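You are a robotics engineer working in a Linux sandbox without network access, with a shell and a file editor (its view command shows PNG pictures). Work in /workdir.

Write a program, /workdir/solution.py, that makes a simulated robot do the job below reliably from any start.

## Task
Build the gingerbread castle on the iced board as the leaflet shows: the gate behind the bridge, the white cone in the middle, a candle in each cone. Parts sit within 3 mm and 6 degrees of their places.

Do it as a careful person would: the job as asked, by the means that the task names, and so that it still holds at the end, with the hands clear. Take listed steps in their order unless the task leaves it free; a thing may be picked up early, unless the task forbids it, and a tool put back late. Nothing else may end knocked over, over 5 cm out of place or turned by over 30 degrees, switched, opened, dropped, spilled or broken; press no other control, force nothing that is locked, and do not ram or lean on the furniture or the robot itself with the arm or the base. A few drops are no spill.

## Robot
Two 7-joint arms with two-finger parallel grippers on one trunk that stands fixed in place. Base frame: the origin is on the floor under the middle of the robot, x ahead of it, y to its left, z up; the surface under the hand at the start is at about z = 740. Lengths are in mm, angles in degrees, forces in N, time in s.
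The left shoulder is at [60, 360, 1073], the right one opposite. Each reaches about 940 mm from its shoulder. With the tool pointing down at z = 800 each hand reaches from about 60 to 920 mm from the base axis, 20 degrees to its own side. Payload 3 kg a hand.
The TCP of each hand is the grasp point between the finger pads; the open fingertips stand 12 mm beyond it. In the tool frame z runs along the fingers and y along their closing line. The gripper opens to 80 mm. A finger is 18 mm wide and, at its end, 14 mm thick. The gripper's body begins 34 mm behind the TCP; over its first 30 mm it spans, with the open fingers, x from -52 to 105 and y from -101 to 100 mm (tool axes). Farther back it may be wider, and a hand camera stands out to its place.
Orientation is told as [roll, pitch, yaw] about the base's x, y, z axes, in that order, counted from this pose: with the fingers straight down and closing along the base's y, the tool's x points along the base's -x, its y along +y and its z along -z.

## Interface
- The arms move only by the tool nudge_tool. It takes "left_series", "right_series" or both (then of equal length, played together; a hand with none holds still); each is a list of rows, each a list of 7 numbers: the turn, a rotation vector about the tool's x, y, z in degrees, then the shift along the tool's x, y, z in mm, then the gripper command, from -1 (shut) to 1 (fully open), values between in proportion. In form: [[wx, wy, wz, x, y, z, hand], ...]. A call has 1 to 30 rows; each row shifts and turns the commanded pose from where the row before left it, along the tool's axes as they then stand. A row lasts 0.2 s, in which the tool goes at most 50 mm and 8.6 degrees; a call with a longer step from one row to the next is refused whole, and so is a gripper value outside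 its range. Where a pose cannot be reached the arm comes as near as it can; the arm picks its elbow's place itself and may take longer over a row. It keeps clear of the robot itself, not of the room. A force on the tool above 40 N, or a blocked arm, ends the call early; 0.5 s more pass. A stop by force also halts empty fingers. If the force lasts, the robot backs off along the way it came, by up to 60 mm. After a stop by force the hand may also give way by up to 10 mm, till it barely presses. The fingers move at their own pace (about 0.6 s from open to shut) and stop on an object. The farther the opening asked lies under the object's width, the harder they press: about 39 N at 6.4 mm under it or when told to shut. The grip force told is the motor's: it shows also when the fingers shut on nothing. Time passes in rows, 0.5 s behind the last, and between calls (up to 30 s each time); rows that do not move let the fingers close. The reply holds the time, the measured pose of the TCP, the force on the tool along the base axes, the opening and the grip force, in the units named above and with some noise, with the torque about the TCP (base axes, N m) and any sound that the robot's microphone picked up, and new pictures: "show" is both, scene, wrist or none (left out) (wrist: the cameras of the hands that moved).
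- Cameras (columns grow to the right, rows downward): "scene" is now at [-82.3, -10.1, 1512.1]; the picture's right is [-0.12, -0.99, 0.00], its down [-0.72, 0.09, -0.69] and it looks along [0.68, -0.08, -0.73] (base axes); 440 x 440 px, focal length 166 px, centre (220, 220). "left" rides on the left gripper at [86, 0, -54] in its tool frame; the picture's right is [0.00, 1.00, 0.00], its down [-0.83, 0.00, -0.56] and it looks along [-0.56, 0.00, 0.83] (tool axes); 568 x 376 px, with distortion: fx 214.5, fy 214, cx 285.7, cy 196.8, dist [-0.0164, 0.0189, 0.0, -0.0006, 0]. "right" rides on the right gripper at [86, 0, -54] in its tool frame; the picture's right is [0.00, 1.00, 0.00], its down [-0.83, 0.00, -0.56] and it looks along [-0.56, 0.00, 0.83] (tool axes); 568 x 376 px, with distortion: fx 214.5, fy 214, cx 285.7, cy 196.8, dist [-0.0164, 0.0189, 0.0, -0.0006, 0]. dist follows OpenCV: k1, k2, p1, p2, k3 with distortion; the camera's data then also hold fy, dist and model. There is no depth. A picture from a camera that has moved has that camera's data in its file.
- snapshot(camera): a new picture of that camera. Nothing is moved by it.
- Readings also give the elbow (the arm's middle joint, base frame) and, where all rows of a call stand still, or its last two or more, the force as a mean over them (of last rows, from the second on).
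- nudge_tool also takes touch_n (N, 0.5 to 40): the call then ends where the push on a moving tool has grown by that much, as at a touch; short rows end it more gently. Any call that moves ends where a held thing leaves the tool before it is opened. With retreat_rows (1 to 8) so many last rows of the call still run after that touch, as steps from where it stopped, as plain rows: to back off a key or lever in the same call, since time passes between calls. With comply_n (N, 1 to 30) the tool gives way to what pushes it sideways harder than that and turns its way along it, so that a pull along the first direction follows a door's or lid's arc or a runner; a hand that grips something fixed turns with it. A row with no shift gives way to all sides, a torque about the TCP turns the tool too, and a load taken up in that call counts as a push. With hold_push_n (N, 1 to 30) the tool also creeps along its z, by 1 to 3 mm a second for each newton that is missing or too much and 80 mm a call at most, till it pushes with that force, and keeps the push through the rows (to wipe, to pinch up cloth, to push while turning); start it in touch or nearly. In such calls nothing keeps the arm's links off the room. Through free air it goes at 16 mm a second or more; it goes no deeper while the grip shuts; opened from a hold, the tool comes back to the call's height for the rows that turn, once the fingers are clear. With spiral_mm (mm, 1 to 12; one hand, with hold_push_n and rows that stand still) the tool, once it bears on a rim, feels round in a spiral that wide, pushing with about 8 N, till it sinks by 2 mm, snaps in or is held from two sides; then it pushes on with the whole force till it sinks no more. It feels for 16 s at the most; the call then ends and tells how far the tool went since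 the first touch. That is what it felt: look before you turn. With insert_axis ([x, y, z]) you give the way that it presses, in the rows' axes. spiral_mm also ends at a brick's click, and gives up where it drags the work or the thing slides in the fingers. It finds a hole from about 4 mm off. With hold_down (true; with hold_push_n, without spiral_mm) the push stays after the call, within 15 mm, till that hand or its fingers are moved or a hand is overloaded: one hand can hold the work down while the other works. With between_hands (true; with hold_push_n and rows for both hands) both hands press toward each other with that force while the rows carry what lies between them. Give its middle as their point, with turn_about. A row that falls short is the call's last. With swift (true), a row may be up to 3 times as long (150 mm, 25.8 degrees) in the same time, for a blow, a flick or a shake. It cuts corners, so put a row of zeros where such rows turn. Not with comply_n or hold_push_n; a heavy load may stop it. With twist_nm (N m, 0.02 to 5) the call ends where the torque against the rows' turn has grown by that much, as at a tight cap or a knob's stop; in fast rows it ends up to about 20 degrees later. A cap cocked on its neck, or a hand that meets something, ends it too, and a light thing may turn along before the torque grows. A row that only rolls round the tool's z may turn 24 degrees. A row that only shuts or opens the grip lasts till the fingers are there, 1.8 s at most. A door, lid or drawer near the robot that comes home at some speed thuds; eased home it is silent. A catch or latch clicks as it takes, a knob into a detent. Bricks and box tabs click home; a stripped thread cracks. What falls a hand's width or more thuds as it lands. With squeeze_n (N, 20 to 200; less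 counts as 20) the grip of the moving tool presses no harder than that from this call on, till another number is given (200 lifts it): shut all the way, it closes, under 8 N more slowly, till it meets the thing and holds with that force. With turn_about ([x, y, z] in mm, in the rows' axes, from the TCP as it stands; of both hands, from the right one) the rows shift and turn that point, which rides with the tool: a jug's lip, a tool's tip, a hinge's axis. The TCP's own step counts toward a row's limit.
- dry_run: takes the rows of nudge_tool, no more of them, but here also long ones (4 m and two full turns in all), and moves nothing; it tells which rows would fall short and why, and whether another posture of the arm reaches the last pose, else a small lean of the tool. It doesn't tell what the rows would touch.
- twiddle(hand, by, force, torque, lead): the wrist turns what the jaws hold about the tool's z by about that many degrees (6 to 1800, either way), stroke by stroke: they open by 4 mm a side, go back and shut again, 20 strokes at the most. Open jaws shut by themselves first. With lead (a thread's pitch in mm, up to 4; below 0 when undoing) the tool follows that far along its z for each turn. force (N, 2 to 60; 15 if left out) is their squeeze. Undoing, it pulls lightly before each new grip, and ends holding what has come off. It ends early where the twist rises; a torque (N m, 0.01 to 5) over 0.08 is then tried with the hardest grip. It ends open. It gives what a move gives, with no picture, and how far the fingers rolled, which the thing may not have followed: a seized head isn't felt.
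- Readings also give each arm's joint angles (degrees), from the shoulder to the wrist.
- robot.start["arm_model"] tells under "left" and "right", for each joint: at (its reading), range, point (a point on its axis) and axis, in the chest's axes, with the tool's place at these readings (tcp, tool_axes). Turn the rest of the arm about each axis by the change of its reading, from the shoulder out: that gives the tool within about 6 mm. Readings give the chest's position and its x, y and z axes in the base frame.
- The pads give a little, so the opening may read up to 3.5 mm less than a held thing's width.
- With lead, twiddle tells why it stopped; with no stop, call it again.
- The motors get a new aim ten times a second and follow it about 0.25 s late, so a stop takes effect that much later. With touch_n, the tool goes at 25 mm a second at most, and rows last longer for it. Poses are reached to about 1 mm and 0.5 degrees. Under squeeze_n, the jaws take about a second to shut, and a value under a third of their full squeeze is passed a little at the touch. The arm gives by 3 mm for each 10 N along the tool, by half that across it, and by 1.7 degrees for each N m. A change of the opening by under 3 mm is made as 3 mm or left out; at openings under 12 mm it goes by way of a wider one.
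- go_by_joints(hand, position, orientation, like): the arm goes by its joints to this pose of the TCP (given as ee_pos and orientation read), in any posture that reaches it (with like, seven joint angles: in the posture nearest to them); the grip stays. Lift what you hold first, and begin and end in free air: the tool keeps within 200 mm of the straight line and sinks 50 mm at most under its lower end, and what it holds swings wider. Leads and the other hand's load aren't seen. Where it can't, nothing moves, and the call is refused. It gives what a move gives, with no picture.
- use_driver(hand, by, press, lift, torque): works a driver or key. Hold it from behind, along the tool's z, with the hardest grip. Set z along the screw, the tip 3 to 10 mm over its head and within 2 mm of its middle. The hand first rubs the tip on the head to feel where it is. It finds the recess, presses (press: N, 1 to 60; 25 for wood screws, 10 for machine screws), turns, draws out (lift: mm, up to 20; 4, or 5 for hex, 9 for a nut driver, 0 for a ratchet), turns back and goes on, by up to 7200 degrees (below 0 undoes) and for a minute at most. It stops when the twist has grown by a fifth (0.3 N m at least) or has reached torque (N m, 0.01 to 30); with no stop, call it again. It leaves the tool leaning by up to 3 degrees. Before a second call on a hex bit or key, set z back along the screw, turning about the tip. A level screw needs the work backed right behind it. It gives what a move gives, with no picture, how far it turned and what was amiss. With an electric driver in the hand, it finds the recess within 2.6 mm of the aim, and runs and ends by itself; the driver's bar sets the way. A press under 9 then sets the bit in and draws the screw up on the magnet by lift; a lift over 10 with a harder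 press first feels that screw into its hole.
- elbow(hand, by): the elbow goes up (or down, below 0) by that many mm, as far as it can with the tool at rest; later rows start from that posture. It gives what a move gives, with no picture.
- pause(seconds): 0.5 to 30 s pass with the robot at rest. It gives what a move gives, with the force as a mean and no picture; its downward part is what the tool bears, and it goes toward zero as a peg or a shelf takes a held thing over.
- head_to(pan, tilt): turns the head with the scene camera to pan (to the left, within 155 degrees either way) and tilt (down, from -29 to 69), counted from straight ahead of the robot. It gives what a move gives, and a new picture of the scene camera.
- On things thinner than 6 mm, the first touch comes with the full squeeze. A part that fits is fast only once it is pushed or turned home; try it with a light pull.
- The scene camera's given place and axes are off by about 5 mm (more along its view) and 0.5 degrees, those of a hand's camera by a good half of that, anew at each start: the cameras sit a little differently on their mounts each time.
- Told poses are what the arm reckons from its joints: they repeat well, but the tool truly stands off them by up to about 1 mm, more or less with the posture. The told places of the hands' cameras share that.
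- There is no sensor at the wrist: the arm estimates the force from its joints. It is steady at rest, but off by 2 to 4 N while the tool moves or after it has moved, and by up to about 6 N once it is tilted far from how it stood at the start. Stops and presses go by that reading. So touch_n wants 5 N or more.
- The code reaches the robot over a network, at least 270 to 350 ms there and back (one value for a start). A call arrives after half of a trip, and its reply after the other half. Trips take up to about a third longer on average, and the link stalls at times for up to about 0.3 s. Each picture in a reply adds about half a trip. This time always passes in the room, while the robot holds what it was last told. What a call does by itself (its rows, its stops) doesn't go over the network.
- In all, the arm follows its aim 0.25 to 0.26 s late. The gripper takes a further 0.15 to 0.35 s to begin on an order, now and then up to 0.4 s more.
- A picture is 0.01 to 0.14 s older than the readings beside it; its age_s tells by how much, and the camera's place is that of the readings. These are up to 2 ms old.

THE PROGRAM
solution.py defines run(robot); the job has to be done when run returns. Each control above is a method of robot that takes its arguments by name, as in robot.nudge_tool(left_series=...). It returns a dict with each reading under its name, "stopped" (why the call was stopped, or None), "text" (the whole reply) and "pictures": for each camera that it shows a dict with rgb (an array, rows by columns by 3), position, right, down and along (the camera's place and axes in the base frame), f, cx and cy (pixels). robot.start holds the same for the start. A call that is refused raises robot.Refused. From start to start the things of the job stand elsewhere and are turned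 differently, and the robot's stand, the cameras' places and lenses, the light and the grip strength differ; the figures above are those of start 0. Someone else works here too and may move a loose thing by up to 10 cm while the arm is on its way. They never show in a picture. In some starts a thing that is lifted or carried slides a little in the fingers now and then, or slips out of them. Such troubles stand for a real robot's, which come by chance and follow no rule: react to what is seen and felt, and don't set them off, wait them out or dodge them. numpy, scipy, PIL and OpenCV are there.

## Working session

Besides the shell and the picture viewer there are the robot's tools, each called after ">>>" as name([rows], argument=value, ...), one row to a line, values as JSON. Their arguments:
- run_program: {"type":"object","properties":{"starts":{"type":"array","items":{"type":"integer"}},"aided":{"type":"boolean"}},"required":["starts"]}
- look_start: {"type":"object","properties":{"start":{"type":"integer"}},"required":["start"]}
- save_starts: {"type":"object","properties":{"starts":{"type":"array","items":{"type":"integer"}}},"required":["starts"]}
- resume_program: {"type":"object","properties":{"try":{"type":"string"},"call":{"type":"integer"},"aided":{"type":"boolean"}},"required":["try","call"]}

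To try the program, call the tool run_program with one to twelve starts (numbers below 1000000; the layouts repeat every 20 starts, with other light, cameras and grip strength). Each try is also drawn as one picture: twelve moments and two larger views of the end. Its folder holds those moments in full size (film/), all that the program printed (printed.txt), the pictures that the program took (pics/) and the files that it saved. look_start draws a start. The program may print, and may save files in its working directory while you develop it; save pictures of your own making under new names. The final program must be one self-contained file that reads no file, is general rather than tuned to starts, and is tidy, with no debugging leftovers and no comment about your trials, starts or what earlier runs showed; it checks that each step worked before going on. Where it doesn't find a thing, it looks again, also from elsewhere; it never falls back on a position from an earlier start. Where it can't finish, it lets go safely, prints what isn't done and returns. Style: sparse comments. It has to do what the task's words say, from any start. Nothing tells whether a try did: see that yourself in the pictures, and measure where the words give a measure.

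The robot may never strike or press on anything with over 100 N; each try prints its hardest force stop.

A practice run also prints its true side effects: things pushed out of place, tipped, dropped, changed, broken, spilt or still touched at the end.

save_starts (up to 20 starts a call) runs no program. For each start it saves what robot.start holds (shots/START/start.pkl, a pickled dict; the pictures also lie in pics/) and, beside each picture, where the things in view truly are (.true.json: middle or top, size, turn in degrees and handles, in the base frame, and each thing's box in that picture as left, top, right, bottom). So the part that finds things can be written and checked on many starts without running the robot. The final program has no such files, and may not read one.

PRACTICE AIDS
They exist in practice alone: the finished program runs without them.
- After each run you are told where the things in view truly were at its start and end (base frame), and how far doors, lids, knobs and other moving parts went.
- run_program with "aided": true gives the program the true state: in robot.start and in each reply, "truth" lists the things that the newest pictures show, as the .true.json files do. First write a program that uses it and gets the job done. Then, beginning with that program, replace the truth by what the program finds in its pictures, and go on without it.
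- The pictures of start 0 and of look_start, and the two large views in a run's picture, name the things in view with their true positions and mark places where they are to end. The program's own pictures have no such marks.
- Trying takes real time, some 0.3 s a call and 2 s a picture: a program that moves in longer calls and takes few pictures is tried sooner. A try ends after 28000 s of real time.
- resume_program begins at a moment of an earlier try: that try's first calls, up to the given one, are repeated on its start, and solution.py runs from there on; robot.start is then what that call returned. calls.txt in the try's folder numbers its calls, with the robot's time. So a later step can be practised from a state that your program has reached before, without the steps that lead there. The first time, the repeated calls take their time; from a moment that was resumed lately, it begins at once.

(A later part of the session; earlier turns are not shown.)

>>> run_program(starts=[100,101,102,104,105,106,107,108,113,114], aided=true)

```text
start 100: the program ran to its end; ended at 1392 s after 634 calls; force stops 0; side effects: none; picture: runs/037_start100/film.png
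truly, at the start (base frame, mm): iced cake board middle [608.0, -86.0, 749.0], turned -85.0 degrees; big gingerbread tower middle [736.0, 219.0, 800.0], turned -93.0 degrees; grooved gingerbread tower middle [740.0, 309.0, 790.0], turned -93.0 degrees; grooved gingerbread tower middle [732.0, 129.0, 790.0], turned -93.0 degrees; grooved gingerbread tower middle [660.0, 312.0, 790.0], turned -3.0 degrees; grooved gingerbread tower middle [652.0, 133.0, 790.0], turned 87.0 degrees; gingerbread gate panel middle [685.0, -400.0, 777.0], turned -95.0 degrees; gingerbread window panel middle [743.0, -406.0, 777.0], turned -95.0 degrees; gingerbread window panel middle [628.0, -395.0, 777.0], turned -95.0 degrees; gingerbread window panel middle [570.0, -390.0, 777.0], turned -95.0 degrees; pink wafer cone middle [583.0, 316.0, 769.0], turned -93.0 degrees; birthday candle middle [512.0, -304.0, 772.0], turned -95.0 degrees; pink wafer cone middle [575.0, 136.0, 769.0], turned -93.0 degrees; birthday candle middle [508.0, -344.0, 772.0], turned -95.0 degrees; pink wafer cone middle [510.0, 319.0, 769.0], turned -93.0 degrees; birthday candle middle [504.0, -384.0, 772.0], turned -95.0 degrees
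truly, at the end (base frame, mm): iced cake board middle [608.0, -86.0, 749.0], turned -85.0 degrees; big gingerbread tower middle [630.0, -83.0, 808.0], turned -85.0 degrees; grooved gingerbread tower middle [687.0, -16.0, 798.0], turned -175.0 degrees; grooved gingerbread tower middle [563.0, -26.0, 798.0], turned -85.0 degrees; grooved gingerbread tower middle [574.0, -150.0, 798.0], turned 4.0 degrees; grooved gingerbread tower middle [697.0, -140.0, 798.0], turned 95.0 degrees; gingerbread gate panel middle [569.0, -89.0, 791.0], turned -84.0 degrees; gingerbread window panel middle [624.0, -21.0, 791.0], turned -176.0 degrees; gingerbread window panel middle [635.0, -146.0, 791.0], turned -175.0 degrees; gingerbread window panel middle [692.0, -79.0, 791.0], turned -85.0 degrees; pink wafer cone middle [573.0, -151.0, 862.0], turned -161.0 degrees; birthday candle middle [687.0, -17.0, 901.0], turned -109.0 degrees; pink wafer cone middle [698.0, -140.0, 862.0], turned -118.0 degrees; birthday candle middle [569.0, -313.0, 747.0], turned -45.0 degrees; pink wafer cone middle [563.0, -26.0, 862.0], turned -131.0 degrees; birthday candle middle [573.0, -151.0, 901.0], turned -92.0 degrees
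Setback: the pink cone is not where it was.
Setback: the candle has slipped out of the hand.
Setback: the candle has slipped out of the hand.
Setback: the candle has slipped out of the hand.
Setback: the hand met something on its way to the candle.
Setback: the hand met something on its way to the candle.
Setback: the hand met something on its way to the candle.
Setback: the hand met something on its way to the candle.
Setback: the hand met something on its way to the candle.
Setback: the hand met something on its way to the candle.
Not done, not in place: 2 x candle
calls [583, 167] clock 1391.9

start 101: the program ran to its end; ended at 1251 s after 591 calls; force stops 1, the hardest at 40 N; side effects: none; picture: runs/037_start101/film.png
truly, at the start (base frame, mm): iced cake board middle [601.0, -133.0, 749.0], turned -100.0 degrees; big gingerbread tower middle [674.0, 157.0, 800.0], turned -97.0 degrees; grooved gingerbread tower middle [686.0, 246.0, 790.0], turned -97.0 degrees; grooved gingerbread tower middle [663.0, 67.0, 790.0], turned -97.0 degrees; grooved gingerbread tower middle [606.0, 256.0, 790.0], turned -7.0 degrees; grooved gingerbread tower middle [583.0, 78.0, 790.0], turned 83.0 degrees; gingerbread gate panel middle [625.0, -442.0, 777.0], turned -91.0 degrees; gingerbread window panel middle [683.0, -443.0, 777.0], turned -91.0 degrees; gingerbread window panel middle [567.0, -441.0, 777.0], turned -91.0 degrees; gingerbread window panel middle [509.0, -439.0, 777.0], turned -91.0 degrees; pink wafer cone middle [530.0, 266.0, 769.0], turned -97.0 degrees; birthday candle middle [444.0, -358.0, 772.0], turned -91.0 degrees; pink wafer cone middle [507.0, 87.0, 769.0], turned -97.0 degrees; birthday candle middle [444.0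, -398.0, 772.0], turned -91.0 degrees; pink wafer cone middle [457.0, 275.0, 769.0], turned -97.0 degrees; birthday candle middle [443.0, -438.0, 772.0], turned -91.0 degrees
truly, at the end (base frame, mm): iced cake board middle [601.0, -133.0, 749.0], turned -100.0 degrees; big gingerbread tower middle [623.0, -138.0, 808.0], turned -100.0 degrees; grooved gingerbread tower middle [551.0, -187.0, 798.0], turned -10.0 degrees; grooved gingerbread tower middle [673.0, -210.0, 798.0], turned 81.0 degrees; grooved gingerbread tower middle [573.0, -66.0, 798.0], turned -100.0 degrees; grooved gingerbread tower middle [695.0, -88.0, 798.0], turned 170.0 degrees; gingerbread gate panel middle [563.0, -126.0, 791.0], turned -101.0 degrees; gingerbread window panel middle [683.0, -149.0, 791.0], turned -100.0 degrees; gingerbread window panel middle [633.0, -76.0, 791.0], turned 170.0 degrees; gingerbread window panel middle [612.0, -198.0, 791.0], turned 170.0 degrees; pink wafer cone middle [674.0, -209.0, 862.0], turned -166.0 degrees; birthday candle middle [486.0, -334.0, 747.0], turned -42.0 degrees; pink wafer cone middle [696.0, -87.0, 862.0], turned -123.0 degrees; birthday candle middle [411.0, -378.0, 747.0], turned 177.0 degrees; pink wafer cone middle [551.0, -188.0, 862.0], turned -152.0 degrees; birthday candle middle [373.0, -479.0, 743.0], turned 122.0 degrees
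Setback: the candle has slipped out of the hand.
Setback: the candle has slipped out of the hand.
Setback: the candle has slipped out of the hand.
Setback: the hand met something on its way to the candle.
Setback: the hand met something on its way to the candle.
Setback: the hand met something on its way to the candle.
Setback: the hand met something on its way to the candle.
Setback: the hand met something on its way to the candle.
Not done, not in place: 3 x candle
calls [529, 151] clock 1250.3

start 102: the program ran to its end; ended at 1578 s after 715 calls; force stops 0; side effects: gb candle4 on the floor; picture: runs/037_start102/film.png
truly, at the start (base frame, mm): iced cake board middle [648.0, -26.0, 749.0], turned -94.0 degrees; big gingerbread tower middle [725.0, 267.0, 800.0], turned -93.0 degrees; grooved gingerbread tower middle [729.0, 357.0, 790.0], turned -93.0 degrees; grooved gingerbread tower middle [720.0, 177.0, 790.0], turned -93.0 degrees; grooved gingerbread tower middle [649.0, 360.0, 790.0], turned -3.0 degrees; grooved gingerbread tower middle [641.0, 180.0, 790.0], turned 87.0 degrees; gingerbread gate panel middle [663.0, -311.0, 777.0], turned -90.0 degrees; gingerbread window panel middle [721.0, -310.0, 777.0], turned -90.0 degrees; gingerbread window panel middle [605.0, -311.0, 777.0], turned -90.0 degrees; gingerbread window panel middle [547.0, -312.0, 777.0], turned -90.0 degrees; pink wafer cone middle [572.0, 364.0, 769.0], turned -93.0 degrees; pink wafer cone middle [564.0, 184.0, 769.0], turned -93.0 degrees; pink wafer cone middle [499.0, 367.0, 769.0], turned -93.0 degrees; pink wafer cone middle [495.0, 277.0, 769.0], turned -93.0 degrees; white wafer cone middle [568.0, 274.0, 769.0], turned -93.0 degrees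; chocolate bridge middle [645.0, 270.0, 752.0], turned -93.0 degrees
truly, at the end (base frame, mm): iced cake board middle [649.0, -26.0, 749.0], turned -94.0 degrees; big gingerbread tower middle [670.0, -28.0, 808.0], turned -94.0 degrees; grooved gingerbread tower middle [737.0, 29.0, 798.0], turned 175.0 degrees; grooved gingerbread tower middle [613.0, 38.0, 798.0], turned -94.0 degrees; grooved gingerbread tower middle [604.0, -85.0, 798.0], turned -4.0 degrees; grooved gingerbread tower middle [727.0, -95.0, 798.0], turned 86.0 degrees; gingerbread gate panel middle [608.0, -25.0, 791.0], turned -94.0 degrees; gingerbread window panel middle [666.0, -90.0, 791.0], turned 175.0 degrees; gingerbread window panel middle [675.0, 33.0, 791.0], turned 176.0 degrees; gingerbread window panel middle [732.0, -34.0, 791.0], turned -94.0 degrees; pink wafer cone middle [614.0, 39.0, 862.0], turned -112.0 degrees; birthday candle middle [470.0, -146.0, 743.0], turned 153.0 degrees; pink wafer cone middle [737.0, 30.0, 862.0], turned -97.0 degrees; birthday candle middle [517.0, -290.0, 747.0], turned 176.0 degrees; pink wafer cone middle [604.0, -85.0, 862.0], turned -126.0 degrees; birthday candle middle [737.0, 30.0, 901.0], turned -81.0 degrees
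Setback: the candle has slipped out of the hand.
Setback: the candle has slipped out of the hand.
Setback: the candle has slipped out of the hand.
Setback: not found: candle.
Setback: the hand met something on its way to the candle.
Setback: not found: candle.
Setback: the hand met something on its way to the candle.
Setback: not found: candle.
Setback: the hand met something on its way to the candle.
Setback: not found: candle.
Setback: the hand met something on its way to the candle.
Setback: not found: candle.
Setback: the hand met something on its way to the candle.
Not done, not in place: 3 x candle
calls [627, 194] clock 1577.6

start 104: the program ran to its end; ended at 1204 s after 573 calls; force stops 0; side effects: gb candle0 on the floor; picture: runs/037_start104/film.png
truly, at the start (base frame, mm): iced cake board middle [627.0, -92.0, 749.0], turned -83.0 degrees; big gingerbread tower middle [732.0, 243.0, 800.0], turned -93.0 degrees; grooved gingerbread tower middle [737.0, 333.0, 790.0], turned -93.0 degrees; grooved gingerbread tower middle [727.0, 153.0, 790.0], turned -93.0 degrees; grooved gingerbread tower middle [657.0, 338.0, 790.0], turned -3.0 degrees; grooved gingerbread tower middle [647.0, 158.0, 790.0], turned 87.0 degrees; gingerbread gate panel middle [671.0, -378.0, 777.0], turned -89.0 degrees; gingerbread window panel middle [729.0, -377.0, 777.0], turned -89.0 degrees; gingerbread window panel middle [613.0, -379.0, 777.0], turned -89.0 degrees; gingerbread window panel middle [555.0, -380.0, 777.0], turned -89.0 degrees; pink wafer cone middle [580.0, 342.0, 769.0], turned -93.0 degrees; birthday candle middle [487.0, -301.0, 772.0], turned -89.0 degrees; pink wafer cone middle [570.0, 162.0, 769.0], turned -93.0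 degrees; birthday candle middle [488.0, -341.0, 772.0], turned -89.0 degrees; pink wafer cone middle [507.0, 346.0, 769.0], turned -93.0 degrees; birthday candle middle [489.0, -381.0, 772.0], turned -89.0 degrees
truly, at the end (base frame, mm): iced cake board middle [626.0, -92.0, 749.0], turned -83.0 degrees; big gingerbread tower middle [648.0, -90.0, 808.0], turned -83.0 degrees; grooved gingerbread tower middle [702.0, -20.0, 798.0], turned -173.0 degrees; grooved gingerbread tower middle [579.0, -36.0, 798.0], turned -83.0 degrees; grooved gingerbread tower middle [594.0, -159.0, 798.0], turned 7.0 degrees; grooved gingerbread tower middle [717.0, -144.0, 798.0], turned 97.0 degrees; gingerbread gate panel middle [587.0, -97.0, 791.0], turned -83.0 degrees; gingerbread window panel middle [656.0, -151.0, 791.0], turned -173.0 degrees; gingerbread window panel middle [710.0, -83.0, 791.0], turned -83.0 degrees; gingerbread window panel middle [640.0, -28.0, 791.0], turned -173.0 degrees; pink wafer cone middle [594.0, -159.0, 862.0], turned -41.0 degrees; pink wafer cone middle [717.0, -144.0, 862.0], turned -116.0 degrees; birthday candle middle [521.0, -351.0, 747.0], turned 152.0 degrees; pink wafer cone middle [579.0, -36.0, 862.0], turned -132.0 degrees; birthday candle middle [529.0, -372.0, 747.0], turned -29.0 degrees; pink wafer cone middle [702.0, -21.0, 862.0], turned -56.0 degrees
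Setback: the white cone is not where it was.
Setback: the candle has slipped out of the hand.
Setback: the candle has slipped out of the hand.
Setback: the candle has slipped out of the hand.
Setback: not found: candle.
Setback: the hand met something on its way to the candle.
Setback: not found: candle.
Setback: there is no way to bring a candle to its place.
Setback: there is no way to bring a candle to its place.
Setback: there is no way to bring a candle to its place.
Setback: there is no way to bring a candle to its place.
Setback: there is no way to bring a candle to its place.
Not done, not in place: 3 x candle
calls [510, 154] clock 1203.6

start 105: the program ran to its end; ended at 1868 s after 832 calls; force stops 0; side effects: gb candle0 on the floor; picture: runs/037_start105/film.png
truly, at the start (base frame, mm): iced cake board middle [616.0, -130.0, 749.0], turned -84.0 degrees; big gingerbread tower middle [725.0, 188.0, 800.0], turned -83.0 degrees; grooved gingerbread tower middle [714.0, 278.0, 790.0], turned -83.0 degrees; grooved gingerbread tower middle [735.0, 99.0, 790.0], turned -83.0 degrees; grooved gingerbread tower middle [635.0, 268.0, 790.0], turned 7.0 degrees; grooved gingerbread tower middle [656.0, 90.0, 790.0], turned 97.0 degrees; gingerbread gate panel middle [691.0, -430.0, 777.0], turned -88.0 degrees; gingerbread window panel middle [749.0, -429.0, 777.0], turned -88.0 degrees; gingerbread window panel middle [633.0, -432.0, 777.0], turned -88.0 degrees; gingerbread window panel middle [575.0, -434.0, 777.0], turned -88.0 degrees; pink wafer cone middle [558.0, 259.0, 769.0], turned -83.0 degrees; birthday candle middle [506.0, -356.0, 772.0], turned -88.0 degrees; pink wafer cone middle [579.0, 81.0, 769.0], turned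 -83.0 degrees; birthday candle middle [508.0, -396.0, 772.0], turned -88.0 degrees; pink wafer cone middle [486.0, 251.0, 769.0], turned -83.0 degrees; birthday candle middle [509.0, -436.0, 772.0], turned -88.0 degrees
truly, at the end (base frame, mm): iced cake board middle [616.0, -130.0, 749.0], turned -84.0 degrees; big gingerbread tower middle [638.0, -127.0, 808.0], turned -83.0 degrees; grooved gingerbread tower middle [693.0, -58.0, 798.0], turned -174.0 degrees; grooved gingerbread tower middle [570.0, -73.0, 798.0], turned -83.0 degrees; grooved gingerbread tower middle [584.0, -196.0, 798.0], turned 7.0 degrees; grooved gingerbread tower middle [706.0, -182.0, 798.0], turned 96.0 degrees; gingerbread gate panel middle [577.0, -135.0, 791.0], turned -84.0 degrees; gingerbread window panel middle [699.0, -120.0, 791.0], turned -84.0 degrees; gingerbread window panel middle [644.0, -188.0, 791.0], turned -174.0 degrees; gingerbread window panel middle [631.0, -65.0, 791.0], turned -174.0 degrees; pink wafer cone middle [583.0, -196.0, 862.0], turned -137.0 degrees; pink wafer cone middle [707.0, -182.0, 862.0], turned -107.0 degrees; birthday candle middle [551.0, -429.0, 747.0], turned 83.0 degrees; pink wafer cone middle [569.0, -72.0, 862.0], turned -134.0 degrees; pink wafer cone middle [692.0, -59.0, 862.0], turned -47.0 degrees; birthday candle middle [692.0, -60.0, 901.0], turned -54.0 degrees
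Setback: the candle has slipped out of the hand.
Setback: not found: candle.
Setback: the candle has slipped out of the hand.
Setback: not found: candle.
Setback: the candle has slipped out of the hand.
Setback: not found: candle.
Setback: the hand met something on its way to the candle.
Setback: not found: candle.
Setback: the hand met something on its way to the candle.
Setback: not found: candle.
Setback: the hand met something on its way to the candle.
Setback: not found: candle.
Setback: the hand met something on its way to the candle.
Setback: not found: candle.
Setback: the hand met something on its way to the candle.
Setback: not found: candle.
Setback: the hand met something on its way to the candle.
Not done, not in place: 2 x candle
calls [732, 234] clock 1867.5

start 106: the program ran to its end; ended at 1699 s after 784 calls; force stops 0; side effects: gb candle3 on the floor; picture: runs/037_start106/film.png
truly, at the start (base frame, mm): iced cake board middle [548.0, -28.0, 749.0], turned -105.0 degrees; big gingerbread tower middle [637.0, 297.0, 800.0], turned -87.0 degrees; grooved gingerbread tower middle [631.0, 387.0, 790.0], turned -87.0 degrees; grooved gingerbread tower middle [642.0, 207.0, 790.0], turned -87.0 degrees; grooved gingerbread tower middle [552.0, 382.0, 790.0], turned 3.0 degrees; grooved gingerbread tower middle [562.0, 202.0, 790.0], turned 93.0 degrees; gingerbread gate panel middle [594.0, -412.0, 777.0], turned -93.0 degrees; gingerbread window panel middle [651.0, -415.0, 777.0], turned -93.0 degrees; gingerbread window panel middle [536.0, -409.0, 777.0], turned -93.0 degrees; gingerbread window panel middle [478.0, -407.0, 777.0], turned -93.0 degrees; pink wafer cone middle [475.0, 378.0, 769.0], turned -87.0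 degrees; birthday candle middle [416.0, -323.0, 772.0], turned -93.0 degrees; pink wafer cone middle [486.0, 198.0, 769.0], turned -87.0 degrees; birthday candle middle [414.0, -363.0, 772.0], turned -93.0 degrees; pink wafer cone middle [402.0, 373.0, 769.0], turned -87.0 degrees; birthday candle middle [412.0, -403.0, 772.0], turned -93.0 degrees
truly, at the end (base frame, mm): iced cake board middle [547.0, -28.0, 749.0], turned -105.0 degrees; big gingerbread tower middle [569.0, -32.0, 808.0], turned -105.0 degrees; grooved gingerbread tower middle [644.0, 11.0, 798.0], turned 166.0 degrees; grooved gingerbread tower middle [524.0, 42.0, 798.0], turned -104.0 degrees; grooved gingerbread tower middle [493.0, -77.0, 798.0], turned -15.0 degrees; grooved gingerbread tower middle [613.0, -108.0, 798.0], turned 76.0 degrees; gingerbread gate panel middle [509.0, -18.0, 791.0], turned -104.0 degrees; gingerbread window panel middle [628.0, -48.0, 791.0], turned -104.0 degrees; gingerbread window panel middle [583.0, 27.0, 791.0], turned -15.0 degrees; gingerbread window panel middle [553.0, -93.0, 791.0], turned 165.0 degrees; pink wafer cone middle [523.0, 43.0, 862.0], turned -41.0 degrees; birthday candle middle [524.0, 43.0, 901.0], turned 160.0 degrees; pink wafer cone middle [643.0, 11.0, 862.0], turned -116.0 degrees; birthday candle middle [384.0, -338.0, 747.0], turned -10.0 degrees; pink wafer cone middle [493.0, -77.0, 862.0], turned 139.0 degrees; birthday candle middle [645.0, 12.0, 901.0], turned -64.0 degrees
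Setback: the candle has slipped out of the hand.
Setback: the candle has slipped out of the hand.
Setback: not found: candle.
Setback: the candle has slipped out of the hand.
Setback: the hand met something on its way to the candle.
Setback: the candle lies the other way round.
Setback: the hand met something on its way to the candle.
Setback: the hand met something on its way to the candle.
Setback: the hand met something on its way to the candle.
Setback: a candle is not where it was.
Setback: the hand met something on its way to the candle.
Setback: the hand met something on its way to the candle.
Not done, not in place: 2 x candle
calls [683, 213] clock 1698.4

start 107: the program ran to its end; ended at 1180 s after 569 calls; force stops 0; side effects: none; picture: runs/037_start107/film.png
truly, at the start (base frame, mm): iced cake board middle [595.0, -95.0, 749.0], turned -92.0 degrees; big gingerbread tower middle [664.0, 235.0, 800.0], turned -90.0 degrees; grooved gingerbread tower middle [664.0, 325.0, 790.0], turned -90.0 degrees; grooved gingerbread tower middle [663.0, 145.0, 790.0], turned -90.0 degrees; grooved gingerbread tower middle [584.0, 326.0, 790.0], turned 0.0 degrees; grooved gingerbread tower middle [583.0, 146.0, 790.0], turned 90.0 degrees; gingerbread gate panel middle [648.0, -419.0, 777.0], turned -91.0 degrees; gingerbread window panel middle [706.0, -420.0, 777.0], turned -91.0 degrees; gingerbread window panel middle [590.0, -418.0, 777.0], turned -91.0 degrees; gingerbread window panel middle [532.0, -417.0, 777.0], turned -91.0 degrees; pink wafer cone middle [507.0, 327.0, 769.0], turned -90.0 degrees; pink wafer cone middle [506.0, 147.0, 769.0], turned -90.0 degrees; pink wafer cone middle [434.0, 327.0, 769.0], turned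 -90.0 degrees; pink wafer cone middle [434.0, 237.0, 769.0], turned -90.0 degrees; white wafer cone middle [507.0, 237.0, 769.0], turned -90.0 degrees; chocolate bridge middle [584.0, 236.0, 752.0], turned -90.0 degrees
truly, at the end (base frame, mm): iced cake board middle [595.0, -95.0, 749.0], turned -92.0 degrees; big gingerbread tower middle [617.0, -95.0, 808.0], turned -92.0 degrees; grooved gingerbread tower middle [681.0, -36.0, 798.0], turned 178.0 degrees; grooved gingerbread tower middle [558.0, -31.0, 798.0], turned -93.0 degrees; grooved gingerbread tower middle [552.0, -155.0, 798.0], turned -3.0 degrees; grooved gingerbread tower middle [676.0, -160.0, 798.0], turned 87.0 degrees; gingerbread gate panel middle [555.0, -92.0, 791.0], turned -93.0 degrees; gingerbread window panel middle [679.0, -99.0, 791.0], turned -93.0 degrees; gingerbread window panel middle [620.0, -34.0, 791.0], turned 178.0 degrees; gingerbread window panel middle [614.0, -158.0, 791.0], turned 177.0 degrees; pink wafer cone middle [558.0, -31.0, 862.0], turned -109.0 degrees; birthday candle middle [447.0, -304.0, 751.0], turned 146.0 degrees; pink wafer cone middle [681.0, -36.0, 862.0], turned -107.0 degrees; birthday candle middle [446.0, -333.0, 747.0], turned -23.0 degrees; pink wafer cone middle [552.0, -154.0, 862.0], turned -138.0 degrees; birthday candle middle [559.0, -30.0, 901.0], turned -66.0 degrees
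Setback: the pink cone is not where it was.
Setback: the candle has slipped out of the hand.
Setback: the candle has slipped out of the hand.
Setback: the candle has slipped out of the hand.
Setback: there is no way to bring a candle to its place.
Setback: there is no way to bring a candle to its place.
Setback: there is no way to bring a candle to its place.
Setback: there is no way to bring a candle to its place.
Setback: there is no way to bring a candle to its place.
Not done, not in place: 3 x candle
calls [455, 132] clock 1046.0

start 108: the program ran to its end; ended at 1004 s after 465 calls; force stops 0; side effects: gb candle4 on the floor; picture: runs/037_start108/film.png
truly, at the start (base frame, mm): iced cake board middle [595.0, -15.0, 749.0], turned -96.0 degrees; big gingerbread tower middle [668.0, 282.0, 800.0], turned -90.0 degrees; grooved gingerbread tower middle [668.0, 372.0, 790.0], turned -90.0 degrees; grooved gingerbread tower middle [668.0, 192.0, 790.0], turned -90.0 degrees; grooved gingerbread tower middle [588.0, 372.0, 790.0], turned 0.0 degrees; grooved gingerbread tower middle [588.0, 192.0, 790.0], turned 90.0 degrees; gingerbread gate panel middle [613.0, -296.0, 777.0], turned -92.0 degrees; gingerbread window panel middle [671.0, -299.0, 777.0], turned -92.0 degrees; gingerbread window panel middle [555.0, -294.0, 777.0], turned -92.0 degrees; gingerbread window panel middle [497.0, -292.0, 777.0], turned -92.0 degrees; pink wafer cone middle [511.0, 373.0, 769.0], turned -90.0 degrees; birthday candle middle [434.0, -210.0, 772.0], turned -92.0 degrees; pink wafer cone middle [511.0, 193.0, 769.0], turned -90.0 degrees; birthday candle middle [432.0, -249.0, 772.0], turned -92.0 degrees; pink wafer cone middle [438.0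, 373.0, 769.0], turned -90.0 degrees; birthday candle middle [431.0, -289.0, 772.0], turned -92.0 degrees
truly, at the end (base frame, mm): iced cake board middle [595.0, -15.0, 749.0], turned -96.0 degrees; big gingerbread tower middle [617.0, -17.0, 808.0], turned -96.0 degrees; grooved gingerbread tower middle [562.0, 51.0, 798.0], turned -96.0 degrees; grooved gingerbread tower middle [672.0, -86.0, 798.0], turned 84.0 degrees; grooved gingerbread tower middle [548.0, -73.0, 798.0], turned -6.0 degrees; gingerbread gate panel middle [555.0, -11.0, 791.0], turned -97.0 degrees; gingerbread window panel middle [610.0, -79.0, 791.0], turned 174.0 degrees; gingerbread window panel middle [678.0, -23.0, 791.0], turned -96.0 degrees; birthday candle middle [435.0, -210.0, 772.0], turned -92.0 degrees; pink wafer cone middle [562.0, 52.0, 862.0], turned -81.0 degrees; birthday candle middle [433.0, -250.0, 772.0], turned -92.0 degrees; pink wafer cone middle [548.0, -72.0, 862.0], turned -126.0 degrees; birthday candle middle [398.0, -315.0, 747.0], turned -2.0 degrees; birthday candle middle [431.0, -331.0, 772.0], turned -94.0 degrees; chocolate bridge middle [525.0, -8.0, 760.0], turned -96.0 degrees; baking tray of walls middle [552.0, -294.0, 750.0], turned -92.0 degrees
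Setback: the pink cone is not where it was.
Setback: the candle has slipped out of the hand.
Setback: not found: candle.
Setback: the left arm fell short.
Setback: the left arm fell short.
Setback: the left arm fell short.
Setback: the left arm fell short.
Setback: the left arm fell short.
Not done, not in place: 5 x candle
calls [417, 123] clock 1003.9

start 113: the program ran to its end; ended at 1735 s after 791 calls; force stops 0; side effects: gb candle2 on the floor; picture: runs/037_start113/film.png
truly, at the start (base frame, mm): iced cake board middle [624.0, -33.0, 749.0], turned -96.0 degrees; big gingerbread tower middle [735.0, 248.0, 800.0], turned -92.0 degrees; grooved gingerbread tower middle [738.0, 338.0, 790.0], turned -92.0 degrees; grooved gingerbread tower middle [732.0, 158.0, 790.0], turned -92.0 degrees; grooved gingerbread tower middle [659.0, 341.0, 790.0], turned -2.0 degrees; grooved gingerbread tower middle [652.0, 161.0, 790.0], turned 88.0 degrees; gingerbread gate panel middle [677.0, -361.0, 777.0], turned -91.0 degrees; gingerbread window panel middle [735.0, -361.0, 777.0], turned -91.0 degrees; gingerbread window panel middle [619.0, -360.0, 777.0], turned -91.0 degrees; gingerbread window panel middle [561.0, -360.0, 777.0], turned -91.0 degrees; pink wafer cone middle [582.0, 343.0, 769.0], turned -92.0 degrees; birthday candle middle [496.0, -279.0, 772.0], turned -91.0 degrees; pink wafer cone middle [575.0, 164.0, 769.0], turned -92.0 degrees; birthday candle middle [496.0, -319.0, 772.0], turned -91.0 degrees; pink wafer cone middle [509.0, 346.0, 769.0], turned -92.0 degrees; birthday candle middle [495.0, -359.0, 772.0], turned -91.0 degrees
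truly, at the end (base frame, mm): iced cake board middle [624.0, -33.0, 749.0], turned -96.0 degrees; big gingerbread tower middle [646.0, -35.0, 808.0], turned -95.0 degrees; grooved gingerbread tower middle [714.0, 20.0, 798.0], turned 174.0 degrees; grooved gingerbread tower middle [590.0, 32.0, 798.0], turned -96.0 degrees; grooved gingerbread tower middle [701.0, -104.0, 798.0], turned 84.0 degrees; grooved gingerbread tower middle [578.0, -92.0, 798.0], turned -6.0 degrees; gingerbread gate panel middle [584.0, -29.0, 791.0], turned -96.0 degrees; gingerbread window panel middle [639.0, -98.0, 791.0], turned 174.0 degrees; gingerbread window panel middle [708.0, -42.0, 791.0], turned -96.0 degrees; gingerbread window panel middle [652.0, 27.0, 791.0], turned 174.0 degrees; pink wafer cone middle [591.0, 31.0, 862.0], turned -113.0 degrees; pink wafer cone middle [714.0, 20.0, 862.0], turned -98.0 degrees; birthday candle middle [578.0, -91.0, 901.0], turned -19.0 degrees; pink wafer cone middle [578.0, -92.0, 862.0], turned -38.0 degrees; birthday candle middle [239.0, -294.0, 3.0], turned -89.0 degrees; pink wafer cone middle [701.0, -104.0, 862.0], turned -53.0 degrees
Setback: the bridge is not where it was.
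Setback: the candle has slipped out of the hand.
Setback: not found: candle.
Setback: the candle has slipped out of the hand.
Setback: not found: candle.
Setback: the candle has slipped out of the hand.
Setback: not found: candle.
Setback: not found: candle.
Setback: not found: candle.
Setback: not found: candle.
Setback: not found: candle.
Setback: not found: candle.
Not done, not in place: 1 x candle
calls [700, 224] clock 1735.3

start 114: the program ran to its end; ended at 1132 s after 540 calls; force stops 0; side effects: none; picture: runs/037_start114/film.png
truly, at the start (base frame, mm): iced cake board middle [713.0, -188.0, 749.0], turned -83.0 degrees; big gingerbread tower middle [769.0, 117.0, 800.0], turned -92.0 degrees; grooved gingerbread tower middle [773.0, 207.0, 790.0], turned -92.0 degrees; grooved gingerbread tower middle [765.0, 27.0, 790.0], turned -92.0 degrees; grooved gingerbread tower middle [693.0, 210.0, 790.0], turned -2.0 degrees; grooved gingerbread tower middle [685.0, 31.0, 790.0], turned 88.0 degrees; gingerbread gate panel middle [720.0, -490.0, 777.0], turned -91.0 degrees; gingerbread window panel middle [778.0, -491.0, 777.0], turned -91.0 degrees; gingerbread window panel middle [662.0, -489.0, 777.0], turned -91.0 degrees; gingerbread window panel middle [604.0, -488.0, 777.0], turned -91.0 degrees; pink wafer cone middle [616.0, 214.0, 769.0], turned -92.0 degrees; birthday candle middle [539.0, -408.0, 772.0], turned -91.0 degrees; pink wafer cone middle [608.0, 34.0, 769.0], turned -92.0 degrees; birthday candle middle [539.0, -448.0, 772.0], turned -91.0 degrees; pink wafer cone middle [543.0, 217.0, 769.0], turned -92.0 degrees; birthday candle middle [538.0, -488.0, 772.0], turned -91.0 degrees
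truly, at the end (base frame, mm): iced cake board middle [713.0, -188.0, 749.0], turned -83.0 degrees; big gingerbread tower middle [734.0, -186.0, 808.0], turned -83.0 degrees; grooved gingerbread tower middle [666.0, -132.0, 798.0], turned -84.0 degrees; grooved gingerbread tower middle [789.0, -117.0, 798.0], turned -173.0 degrees; grooved gingerbread tower middle [681.0, -255.0, 798.0], turned 8.0 degrees; grooved gingerbread tower middle [803.0, -239.0, 798.0], turned 97.0 degrees; gingerbread gate panel middle [672.0, -194.0, 791.0], turned -83.0 degrees; gingerbread window panel middle [796.0, -178.0, 791.0], turned -83.0 degrees; gingerbread window panel middle [741.0, -247.0, 791.0], turned -173.0 degrees; gingerbread window panel middle [727.0, -124.0, 791.0], turned -173.0 degrees; pink wafer cone middle [666.0, -132.0, 862.0], turned -84.0 degrees; birthday candle middle [586.0, -455.0, 747.0], turned 131.0 degrees; pink wafer cone middle [804.0, -239.0, 862.0], turned -115.0 degrees; birthday candle middle [567.0, -458.0, 747.0], turned 146.0 degrees; pink wafer cone middle [680.0, -255.0, 862.0], turned -70.0 degrees; birthday candle middle [589.0, -518.0, 747.0], turned -21.0 degrees
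Setback: the bridge is not where it was.
Setback: the candle has slipped out of the hand.
Setback: the candle has slipped out of the hand.
Setback: the candle has slipped out of the hand.
Setback: there is no way to bring a candle to its place.
Setback: there is no way to bring a candle to its place.
Setback: there is no way to bring a candle to its place.
Setback: there is no way to bring a candle to its place.
Setback: there is no way to bring a candle to its place.
Not done, not in place: 3 x candle
calls [488, 142] clock 1131.4
```

```bash
cd /workdir; for s in 100 101; do echo == $s; awk '/DROP/{p=1} p' runs/037_start$s/log.txt | grep -v '^      fit' | grep -v '^  look' | cut -c1-210 | head -60; done
```

```text
== 100
DROP candle [ 491.8 -505.2  841.2]
TROUBLE the candle has slipped out of the hand call 409
    SLIP call 409 [ 491.2 -505.1  891.2] [ 0.2  6.5 30.1] t=887 None []
  search 1.3s [('candle', 491, -505, 747, -133, 90)] unsure []
PLAN 16 candle right direct cost 0.0 grasp 0 [-0. 45.] [-0.  64.7] short 0.0 0.3s
    feel False err [ 0.2  0.7 -0.3] [-0.2 -0.2  0.1] F [1.0, 1.3, -1.0]
DROP candle [ 550.9 -329.5  824.6]
TROUBLE the candle has slipped out of the hand call 428
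    SLIP call 428 [ 551.3 -330.   874.5] [ 0.  11.3 44.9] t=931 None []
  search 1.6s [('candle', 548, -333, 746, 33, 89)] unsure []
PLAN 16 candle right direct cost 3.0 grasp 1 [10. 45.] [10.  49.7] short 0.0 0.3s
    feel False err [-0.   0.4  0.3] [ 0.2 -0.1 -0.2] F [1.7, 0.8, -0.8]
DROP candle [ 529.1 -272.1  836. ]
TROUBLE the candle has slipped out of the hand call 448
    SLIP call 448 [ 529.3 -272.3  885.9] [-0.4 18.3 44.6] t=976 None []
  search 1.7s [('candle', 542, -268, 757, -110, 102)] unsure []
PLAN 16 candle right direct cost 3.0 grasp 1 [10. 45.] [10.  49.7] short 0.0 0.2s
    feel False err [-0.   0.1  0.4] [-0.2 -0.1  0.1] F [0.4, -0.5, -0.3]
    feel False err [-0.  -0.2 -0. ] [ 0.  -0.2 -0.1] F [0.1, -0.3, -2.7]
    feel False err [0.  0.  0.1] [ 0.2  0.3 -0. ] F [0.5, 0.1, -1.3]
    near err [-0.2 -0.1 -0.7] [-0.2 -0.1  0.3]
    feel False err [ 0.2 -0.1  0.6] [-0.  -0.1 -0.1] F [0.8, -0.6, -0.6]
PLAN 15 candle right direct cost 3.0 grasp 2 [-10.  30.] [-10.   94.8] short 0.0 0.1s
    feel False err [0.1 0.  0.9] [ 0.3 -0.1 -0.1] F [1.0, 0.3, -1.2]
    feel False err [-0.4 -0.2  0.4] [-0.1  0.2 -0.4] F [1.1, -1.1, -0.8]
    feel False err [-0.3  0.  -0. ] [ 0.1 -0.4  0.2] F [2.1, 0.2, -1.3]
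    near err [0.7 0.1 0.4] [0.1 0.1 0.2]
    feel False err [-0.3  0.2  1.7] [ 0.   0.1 -0.3] F [0.6, -0.3, 2.3]
PLAN 18 candle right RAISE True g4 [-27.7  28.1  22.8 108.7] cost 56.8 grasp 0 [-0.5 45.6] [-35.  55.] short 0.0 1.7s
    STRIPES 2.11 dist 308 [ 548.7 -333.1  746.3] [0.7 0.7 0. ]
    stop right stopped in row 5 (right hand): touch [] [1.2, -0.5, -0.2] t=1097 [ 550.2 -330.8  771.5] open 25.8
    feel True err [-0.1 -0.1 11.6] [ 0.3 -0.  -0.2] F [1.2, -0.5, -0.2]
    stop right stopped in row 2 (right hand): touch [] [2.2, -1.2, 0.5] t=1098 [ 550.5 -331.2  771.7] open 25.8
    feel True err [ 0.2 -0.5 11.8] [ 0.  -0.4  0.3] F [2.2, -1.2, 0.5]
TROUBLE the hand met something on its way to the candle call 507
  search 1.5s [('candle', 548, -332, 747, 39, 88)] unsure []
PLAN 18 candle right RAISE True g4 [-27.7  28.1  22.8 108.7] cost 64.1 grasp 0 [12.9 66.4] [-35.  55.] short 0.0 1.8s
    STRIPES 1.02 dist 297 [ 542.5 -268.4  757.5] [ 0.4  0.9 -0.2]
    feel False err [ 0.2 -0.5 -0.3] [-0.3  0.1 -0.1] F [0.6, -0.6, -0.9]
    feel False err [0.3 0.  1.9] [-0.1 -0.1  0. ] F [0.6, 0.2, 3.7]
    feel False err [-0.9  0.2 -0.3] [0.  0.  0.2] F [0.2, 3.1, 0.5]
    feel False err [0.2 0.8 0.6] [-0.2 -0.2  0.2] F [1.5, 1.8, 0.8]
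    feel False err [0.2 0.1 0.1] [-0.2 -0.2  0.3] F [-0.2, 2.5, -0.2]
    near err [ 0.1 -0.6 -0.4] [ 0.2  0.2 -0.3]
    feel False err [0.4 0.4 1.6] [-0.1 -0.1  0.1] F [0.9, 0.4, 3.9]
PLAN 17 candle right RAISE True g4 [-27.7  28.1  22.8 108.7] cost 59.6 grasp 0 [-1.5 45.5] [-35.  55.] short 0.0 1.9s
    STRIPES 2.41 dist 308 [ 548.8 -332.8  747.1] [0.7 0.7 0. ]
    stop right stopped in row 5 (right hand): touch [] [2.5, 1.3, -1.1] t=1220 [ 551.5 -330.5  771.4] open 23.1
    feel True err [ 1.   0.3 10.7] [0.1 0.1 0.1] F [2.5, 1.3, -1.1]
    stop right stopped in row 3 (right hand): touch [] [1.0, 1.7, -0.6] t=1222 [ 550.5 -330.7  771.7] open 22.8
    feel True err [ 0.   0.1 11. ] [ 0.2 -0.2  0.2] F [1.0, 1.7, -0.6]
TROUBLE the hand met something on its way to the candle call 559
  search 1.1s [('candle', 548, -332, 746, 26, 89)] unsure []
PLAN 17 candle right RAISE True g4 [-27.7  28.1  22.8 108.7] cost 62.6 grasp 0 [-0.4 44.9] [-35.  55.] short 0.0 1.6s
    STRIPES 1.94 dist 309 [ 549.  -332.2  746.8] [0.7 0.7 0. ]
    stop right stopped in row 5 (right hand): touch [] [1.3, 0.6, 0.2] t=1261 [ 550.5 -330.3  771.6] open 23.1
    feel True err [-0.3 -0.4 11.3] [ 0.3  0.  -0.1] F [1.3, 0.6, 0.2]
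    stop right stopped in row 2 (right hand): touch [] [2.8, 1.4, 0.1] t=1262 [ 550.7 -330.6  771.6] open 23.1
    feel True err [-0.1 -0.7 11.3] [ 0.3  0.  -0.1] F [2.8, 1.4, 0.1]
TROUBLE the hand met something on its way to the candle call 577
== 101
DROP candle [ 464.4 -347.6  839.2]
TROUBLE the candle has slipped out of the hand call 413
    SLIP call 413 [ 464.5 -346.9  889.3] [-0.5  4.  45.3] t=863 None []
  search 2.0s [('candle', 464, -347, 749, 52, 83)] unsure []
PLAN 18 candle right direct cost 0.0 grasp 0 [-0. 45.] [ 0.  64.8] short 0.0 0.3s
    feel False err [0.1 0.2 0.1] [ 0.3 -0.  -0.1] F [-0.5, 1.5, 3.9]
DROP candle [ 414.8 -406.2  829.7]
TROUBLE the candle has slipped out of the hand call 433
    SLIP call 433 [ 415.  -406.4  879.7] [ 0.1  5.8 45. ] t=906 None []
  search 1.8s [('candle', 408, -404, 750, -94, 92)] unsure []
PLAN 18 candle right direct cost 3.0 grasp 1 [10. 30.] [10.  79.8] short 0.0 0.3s
    feel False err [ 0.4  0.  -0.4] [-0.  -0.1 -0.4] F [-1.2, 0.1, 2.8]
DROP candle [ 414.  -475.   815.4]
TROUBLE the candle has slipped out of the hand call 453
    SLIP call 453 [ 414.  -475.9  864.9] [-0.2  1.7 30.5] t=950 None []
  search 1.9s [('candle', 416, -473, 760, 23, 105)] unsure []
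PLAN 18 candle right direct cost 3.0 grasp 1 [10. 45.] [10.  79.8] short 0.0 0.2s
    feel False err [-0.4  0.2  0.1] [ 0.2  0.  -0. ] F [1.0, 0.6, 1.9]
    feel False err [0.1 0.2 0.6] [0.1 0.1 0.1] F [-0.1, 0.3, 0.2]
    feel False err [ 0.6  0.3 -0. ] [-0.3 -0.4 -0.1] F [1.4, -0.9, 3.1]
    near err [-0.6 -0.2  0.4] [0.1 0.1 0. ]
    feel False err [0.6 0.6 1. ] [0.2 0.1 0. ] F [0.1, 1.2, 4.0]
PLAN 17 candle right direct cost 3.0 grasp 2 [-10.  30.] [-10.   34.8] short 0.0 0.1s
    feel False err [-0.3  0.  -0. ] [-0.2  0.  -0.3] F [1.3, -0.7, 0.6]
    feel False err [-0.5 -0.8 -0.6] [-0.   0.3 -0.2] F [-0.2, -0.5, 2.4]
    feel False err [ 0.5  0.6 -0. ] [-0.2 -0.1  0.4] F [0.2, 0.5, 1.8]
    near err [ 0.1  0.3 -0.1] [ 0.2 -0.1 -0.1]
    feel False err [ 0.4 -0.4  0.8] [ 0.2 -0.1 -0. ] F [1.7, -1.1, 2.6]
PLAN 16 candle right RAISE True g4 [-27.7  28.1  22.8 108.7] cost 57.1 grasp 0 [-6.3 54.4] [-35.  55.] short 0.0 1.4s
    STRIPES 2.27 dist 265 [ 464.5 -347.4  749.2] [0.6 0.8 0.1]
    stop right stopped in row 7 (right hand): touch [] [0.8, 1.5, 1.3] t=1071 [ 465.4 -345.9  772.9] open 23.8
    feel True err [-0.   0.5 10. ] [-0.2  0.1 -0.2] F [0.8, 1.5, 1.3]
    stop right stopped in row 2 (right hand): touch [] [-0.5, 1.1, 2.9] t=1072 [ 465.3 -346.2  772.8] open 24.1
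    feel True err [-0.1  0.2  9.9] [-0.2  0.4  0.1] F [-0.5, 1.1, 2.9]
TROUBLE the hand met something on its way to the candle call 513
  GONE [('candle', array([ 416.6, -473.7,  760.6]))]
  search 1.7s [('candle', 463, -347, 747, 52, 82), ('candle', 395, -463, 745, 33, 93)] unsure ['candle']
  search 2.1s [('candle', 464, -347, 748, 53, 83), ('candle', 396, -463, 745, 33, 92)] unsure []
PLAN 16 candle right RAISE True g4 [-27.7  28.1  22.8 108.7] cost 59.7 grasp 0 [ 2.5 87.4] [-35.  55.] short 0.0 1.7s
    STRIPES 1.59 dist 186 [ 408.5 -404.8  751. ] [ 0.  1. -0.]
    stop right stopped in row 6 (right hand): touch [] [0.7, -0.9, 2.6] t=1120 [ 409.  -401.6  772.4] open 23.8
    feel True err [ 0.6 -0.8  8. ] [ 0.  -0.4 -0.3] F [0.7, -0.9, 2.6]
    stop right stopped in row 2 (right hand): touch [] [0.0, 0.6, 1.1] t=1122 [ 408.9 -401.6  772.4] open 23.8
    feel True err [ 0.5 -0.8  8. ] [ 0.2 -0.4 -0.3] F [0.0, 0.6, 1.1]
TROUBLE the hand met something on its way to the candle call 533
  search 1.6s [('candle', 407, -407, 747, 88, 89)] unsure []
PLAN 16 candle right RAISE True g4 [-27.7  28.1  22.8 108.7] cost 63.3 grasp 0 [-6.9 54.4] [-35.  55.] short 0.0 1.5s
    STRIPES 2.01 dist 265 [ 464.7 -347.9  748.3] [0.6 0.8 0.1]
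    stop right stopped in row 5 (right hand): touch [] [0.7, -0.8, 2.0] t=1161 [ 464.9 -348.1  772.9] open 24.1
    feel True err [-0.7 -1.1 10.8] [0.1 0.2 0.1] F [0.7, -0.8, 2.0]
    stop right stopped in row 2 (right hand): touch [] [-0.4, -0.9, 1.9] t=1162 [ 465.2 -348.   772.9] open 24.1
    feel True err [-0.4 -1.  10.8] [0.1 0.1 0.1] F [-0.4, -0.9, 1.9]
TROUBLE the hand met something on its way to the candle call 551
  search 1.5s [('candle', 467, -354, 747, 48, 89)] unsure []
PLAN 16 candle right RAISE True g4 [-27.7  28.1  22.8 108.7] cost 65.6 grasp 0 [-0.7 86.6] [-35.  55.] short 0.0 1.7s
    STRIPES 1.69 dist 189 [ 407.7 -407.1  747.4] [0.1 1.  0. ]
    stop right stopped in row 4 (right hand): touch [] [2.3, 0.5, 1.6] t=1200 [ 408.4 -404.3  772. ] open 23.8
    feel True err [ 0.5 -0.  11.1] [-0.1  0.2  0.2] F [2.3, 0.5, 1.6]
    stop right stopped in row 2 (right hand): touch [] [0.8, -0.1, 3.6] t=1202 [ 408.5 -404.4  772. ] open 23.8
    feel True err [ 0.6 -0.1 11.1] [-0.1  0.2  0.2] F [0.8, -0.1, 3.6]
```

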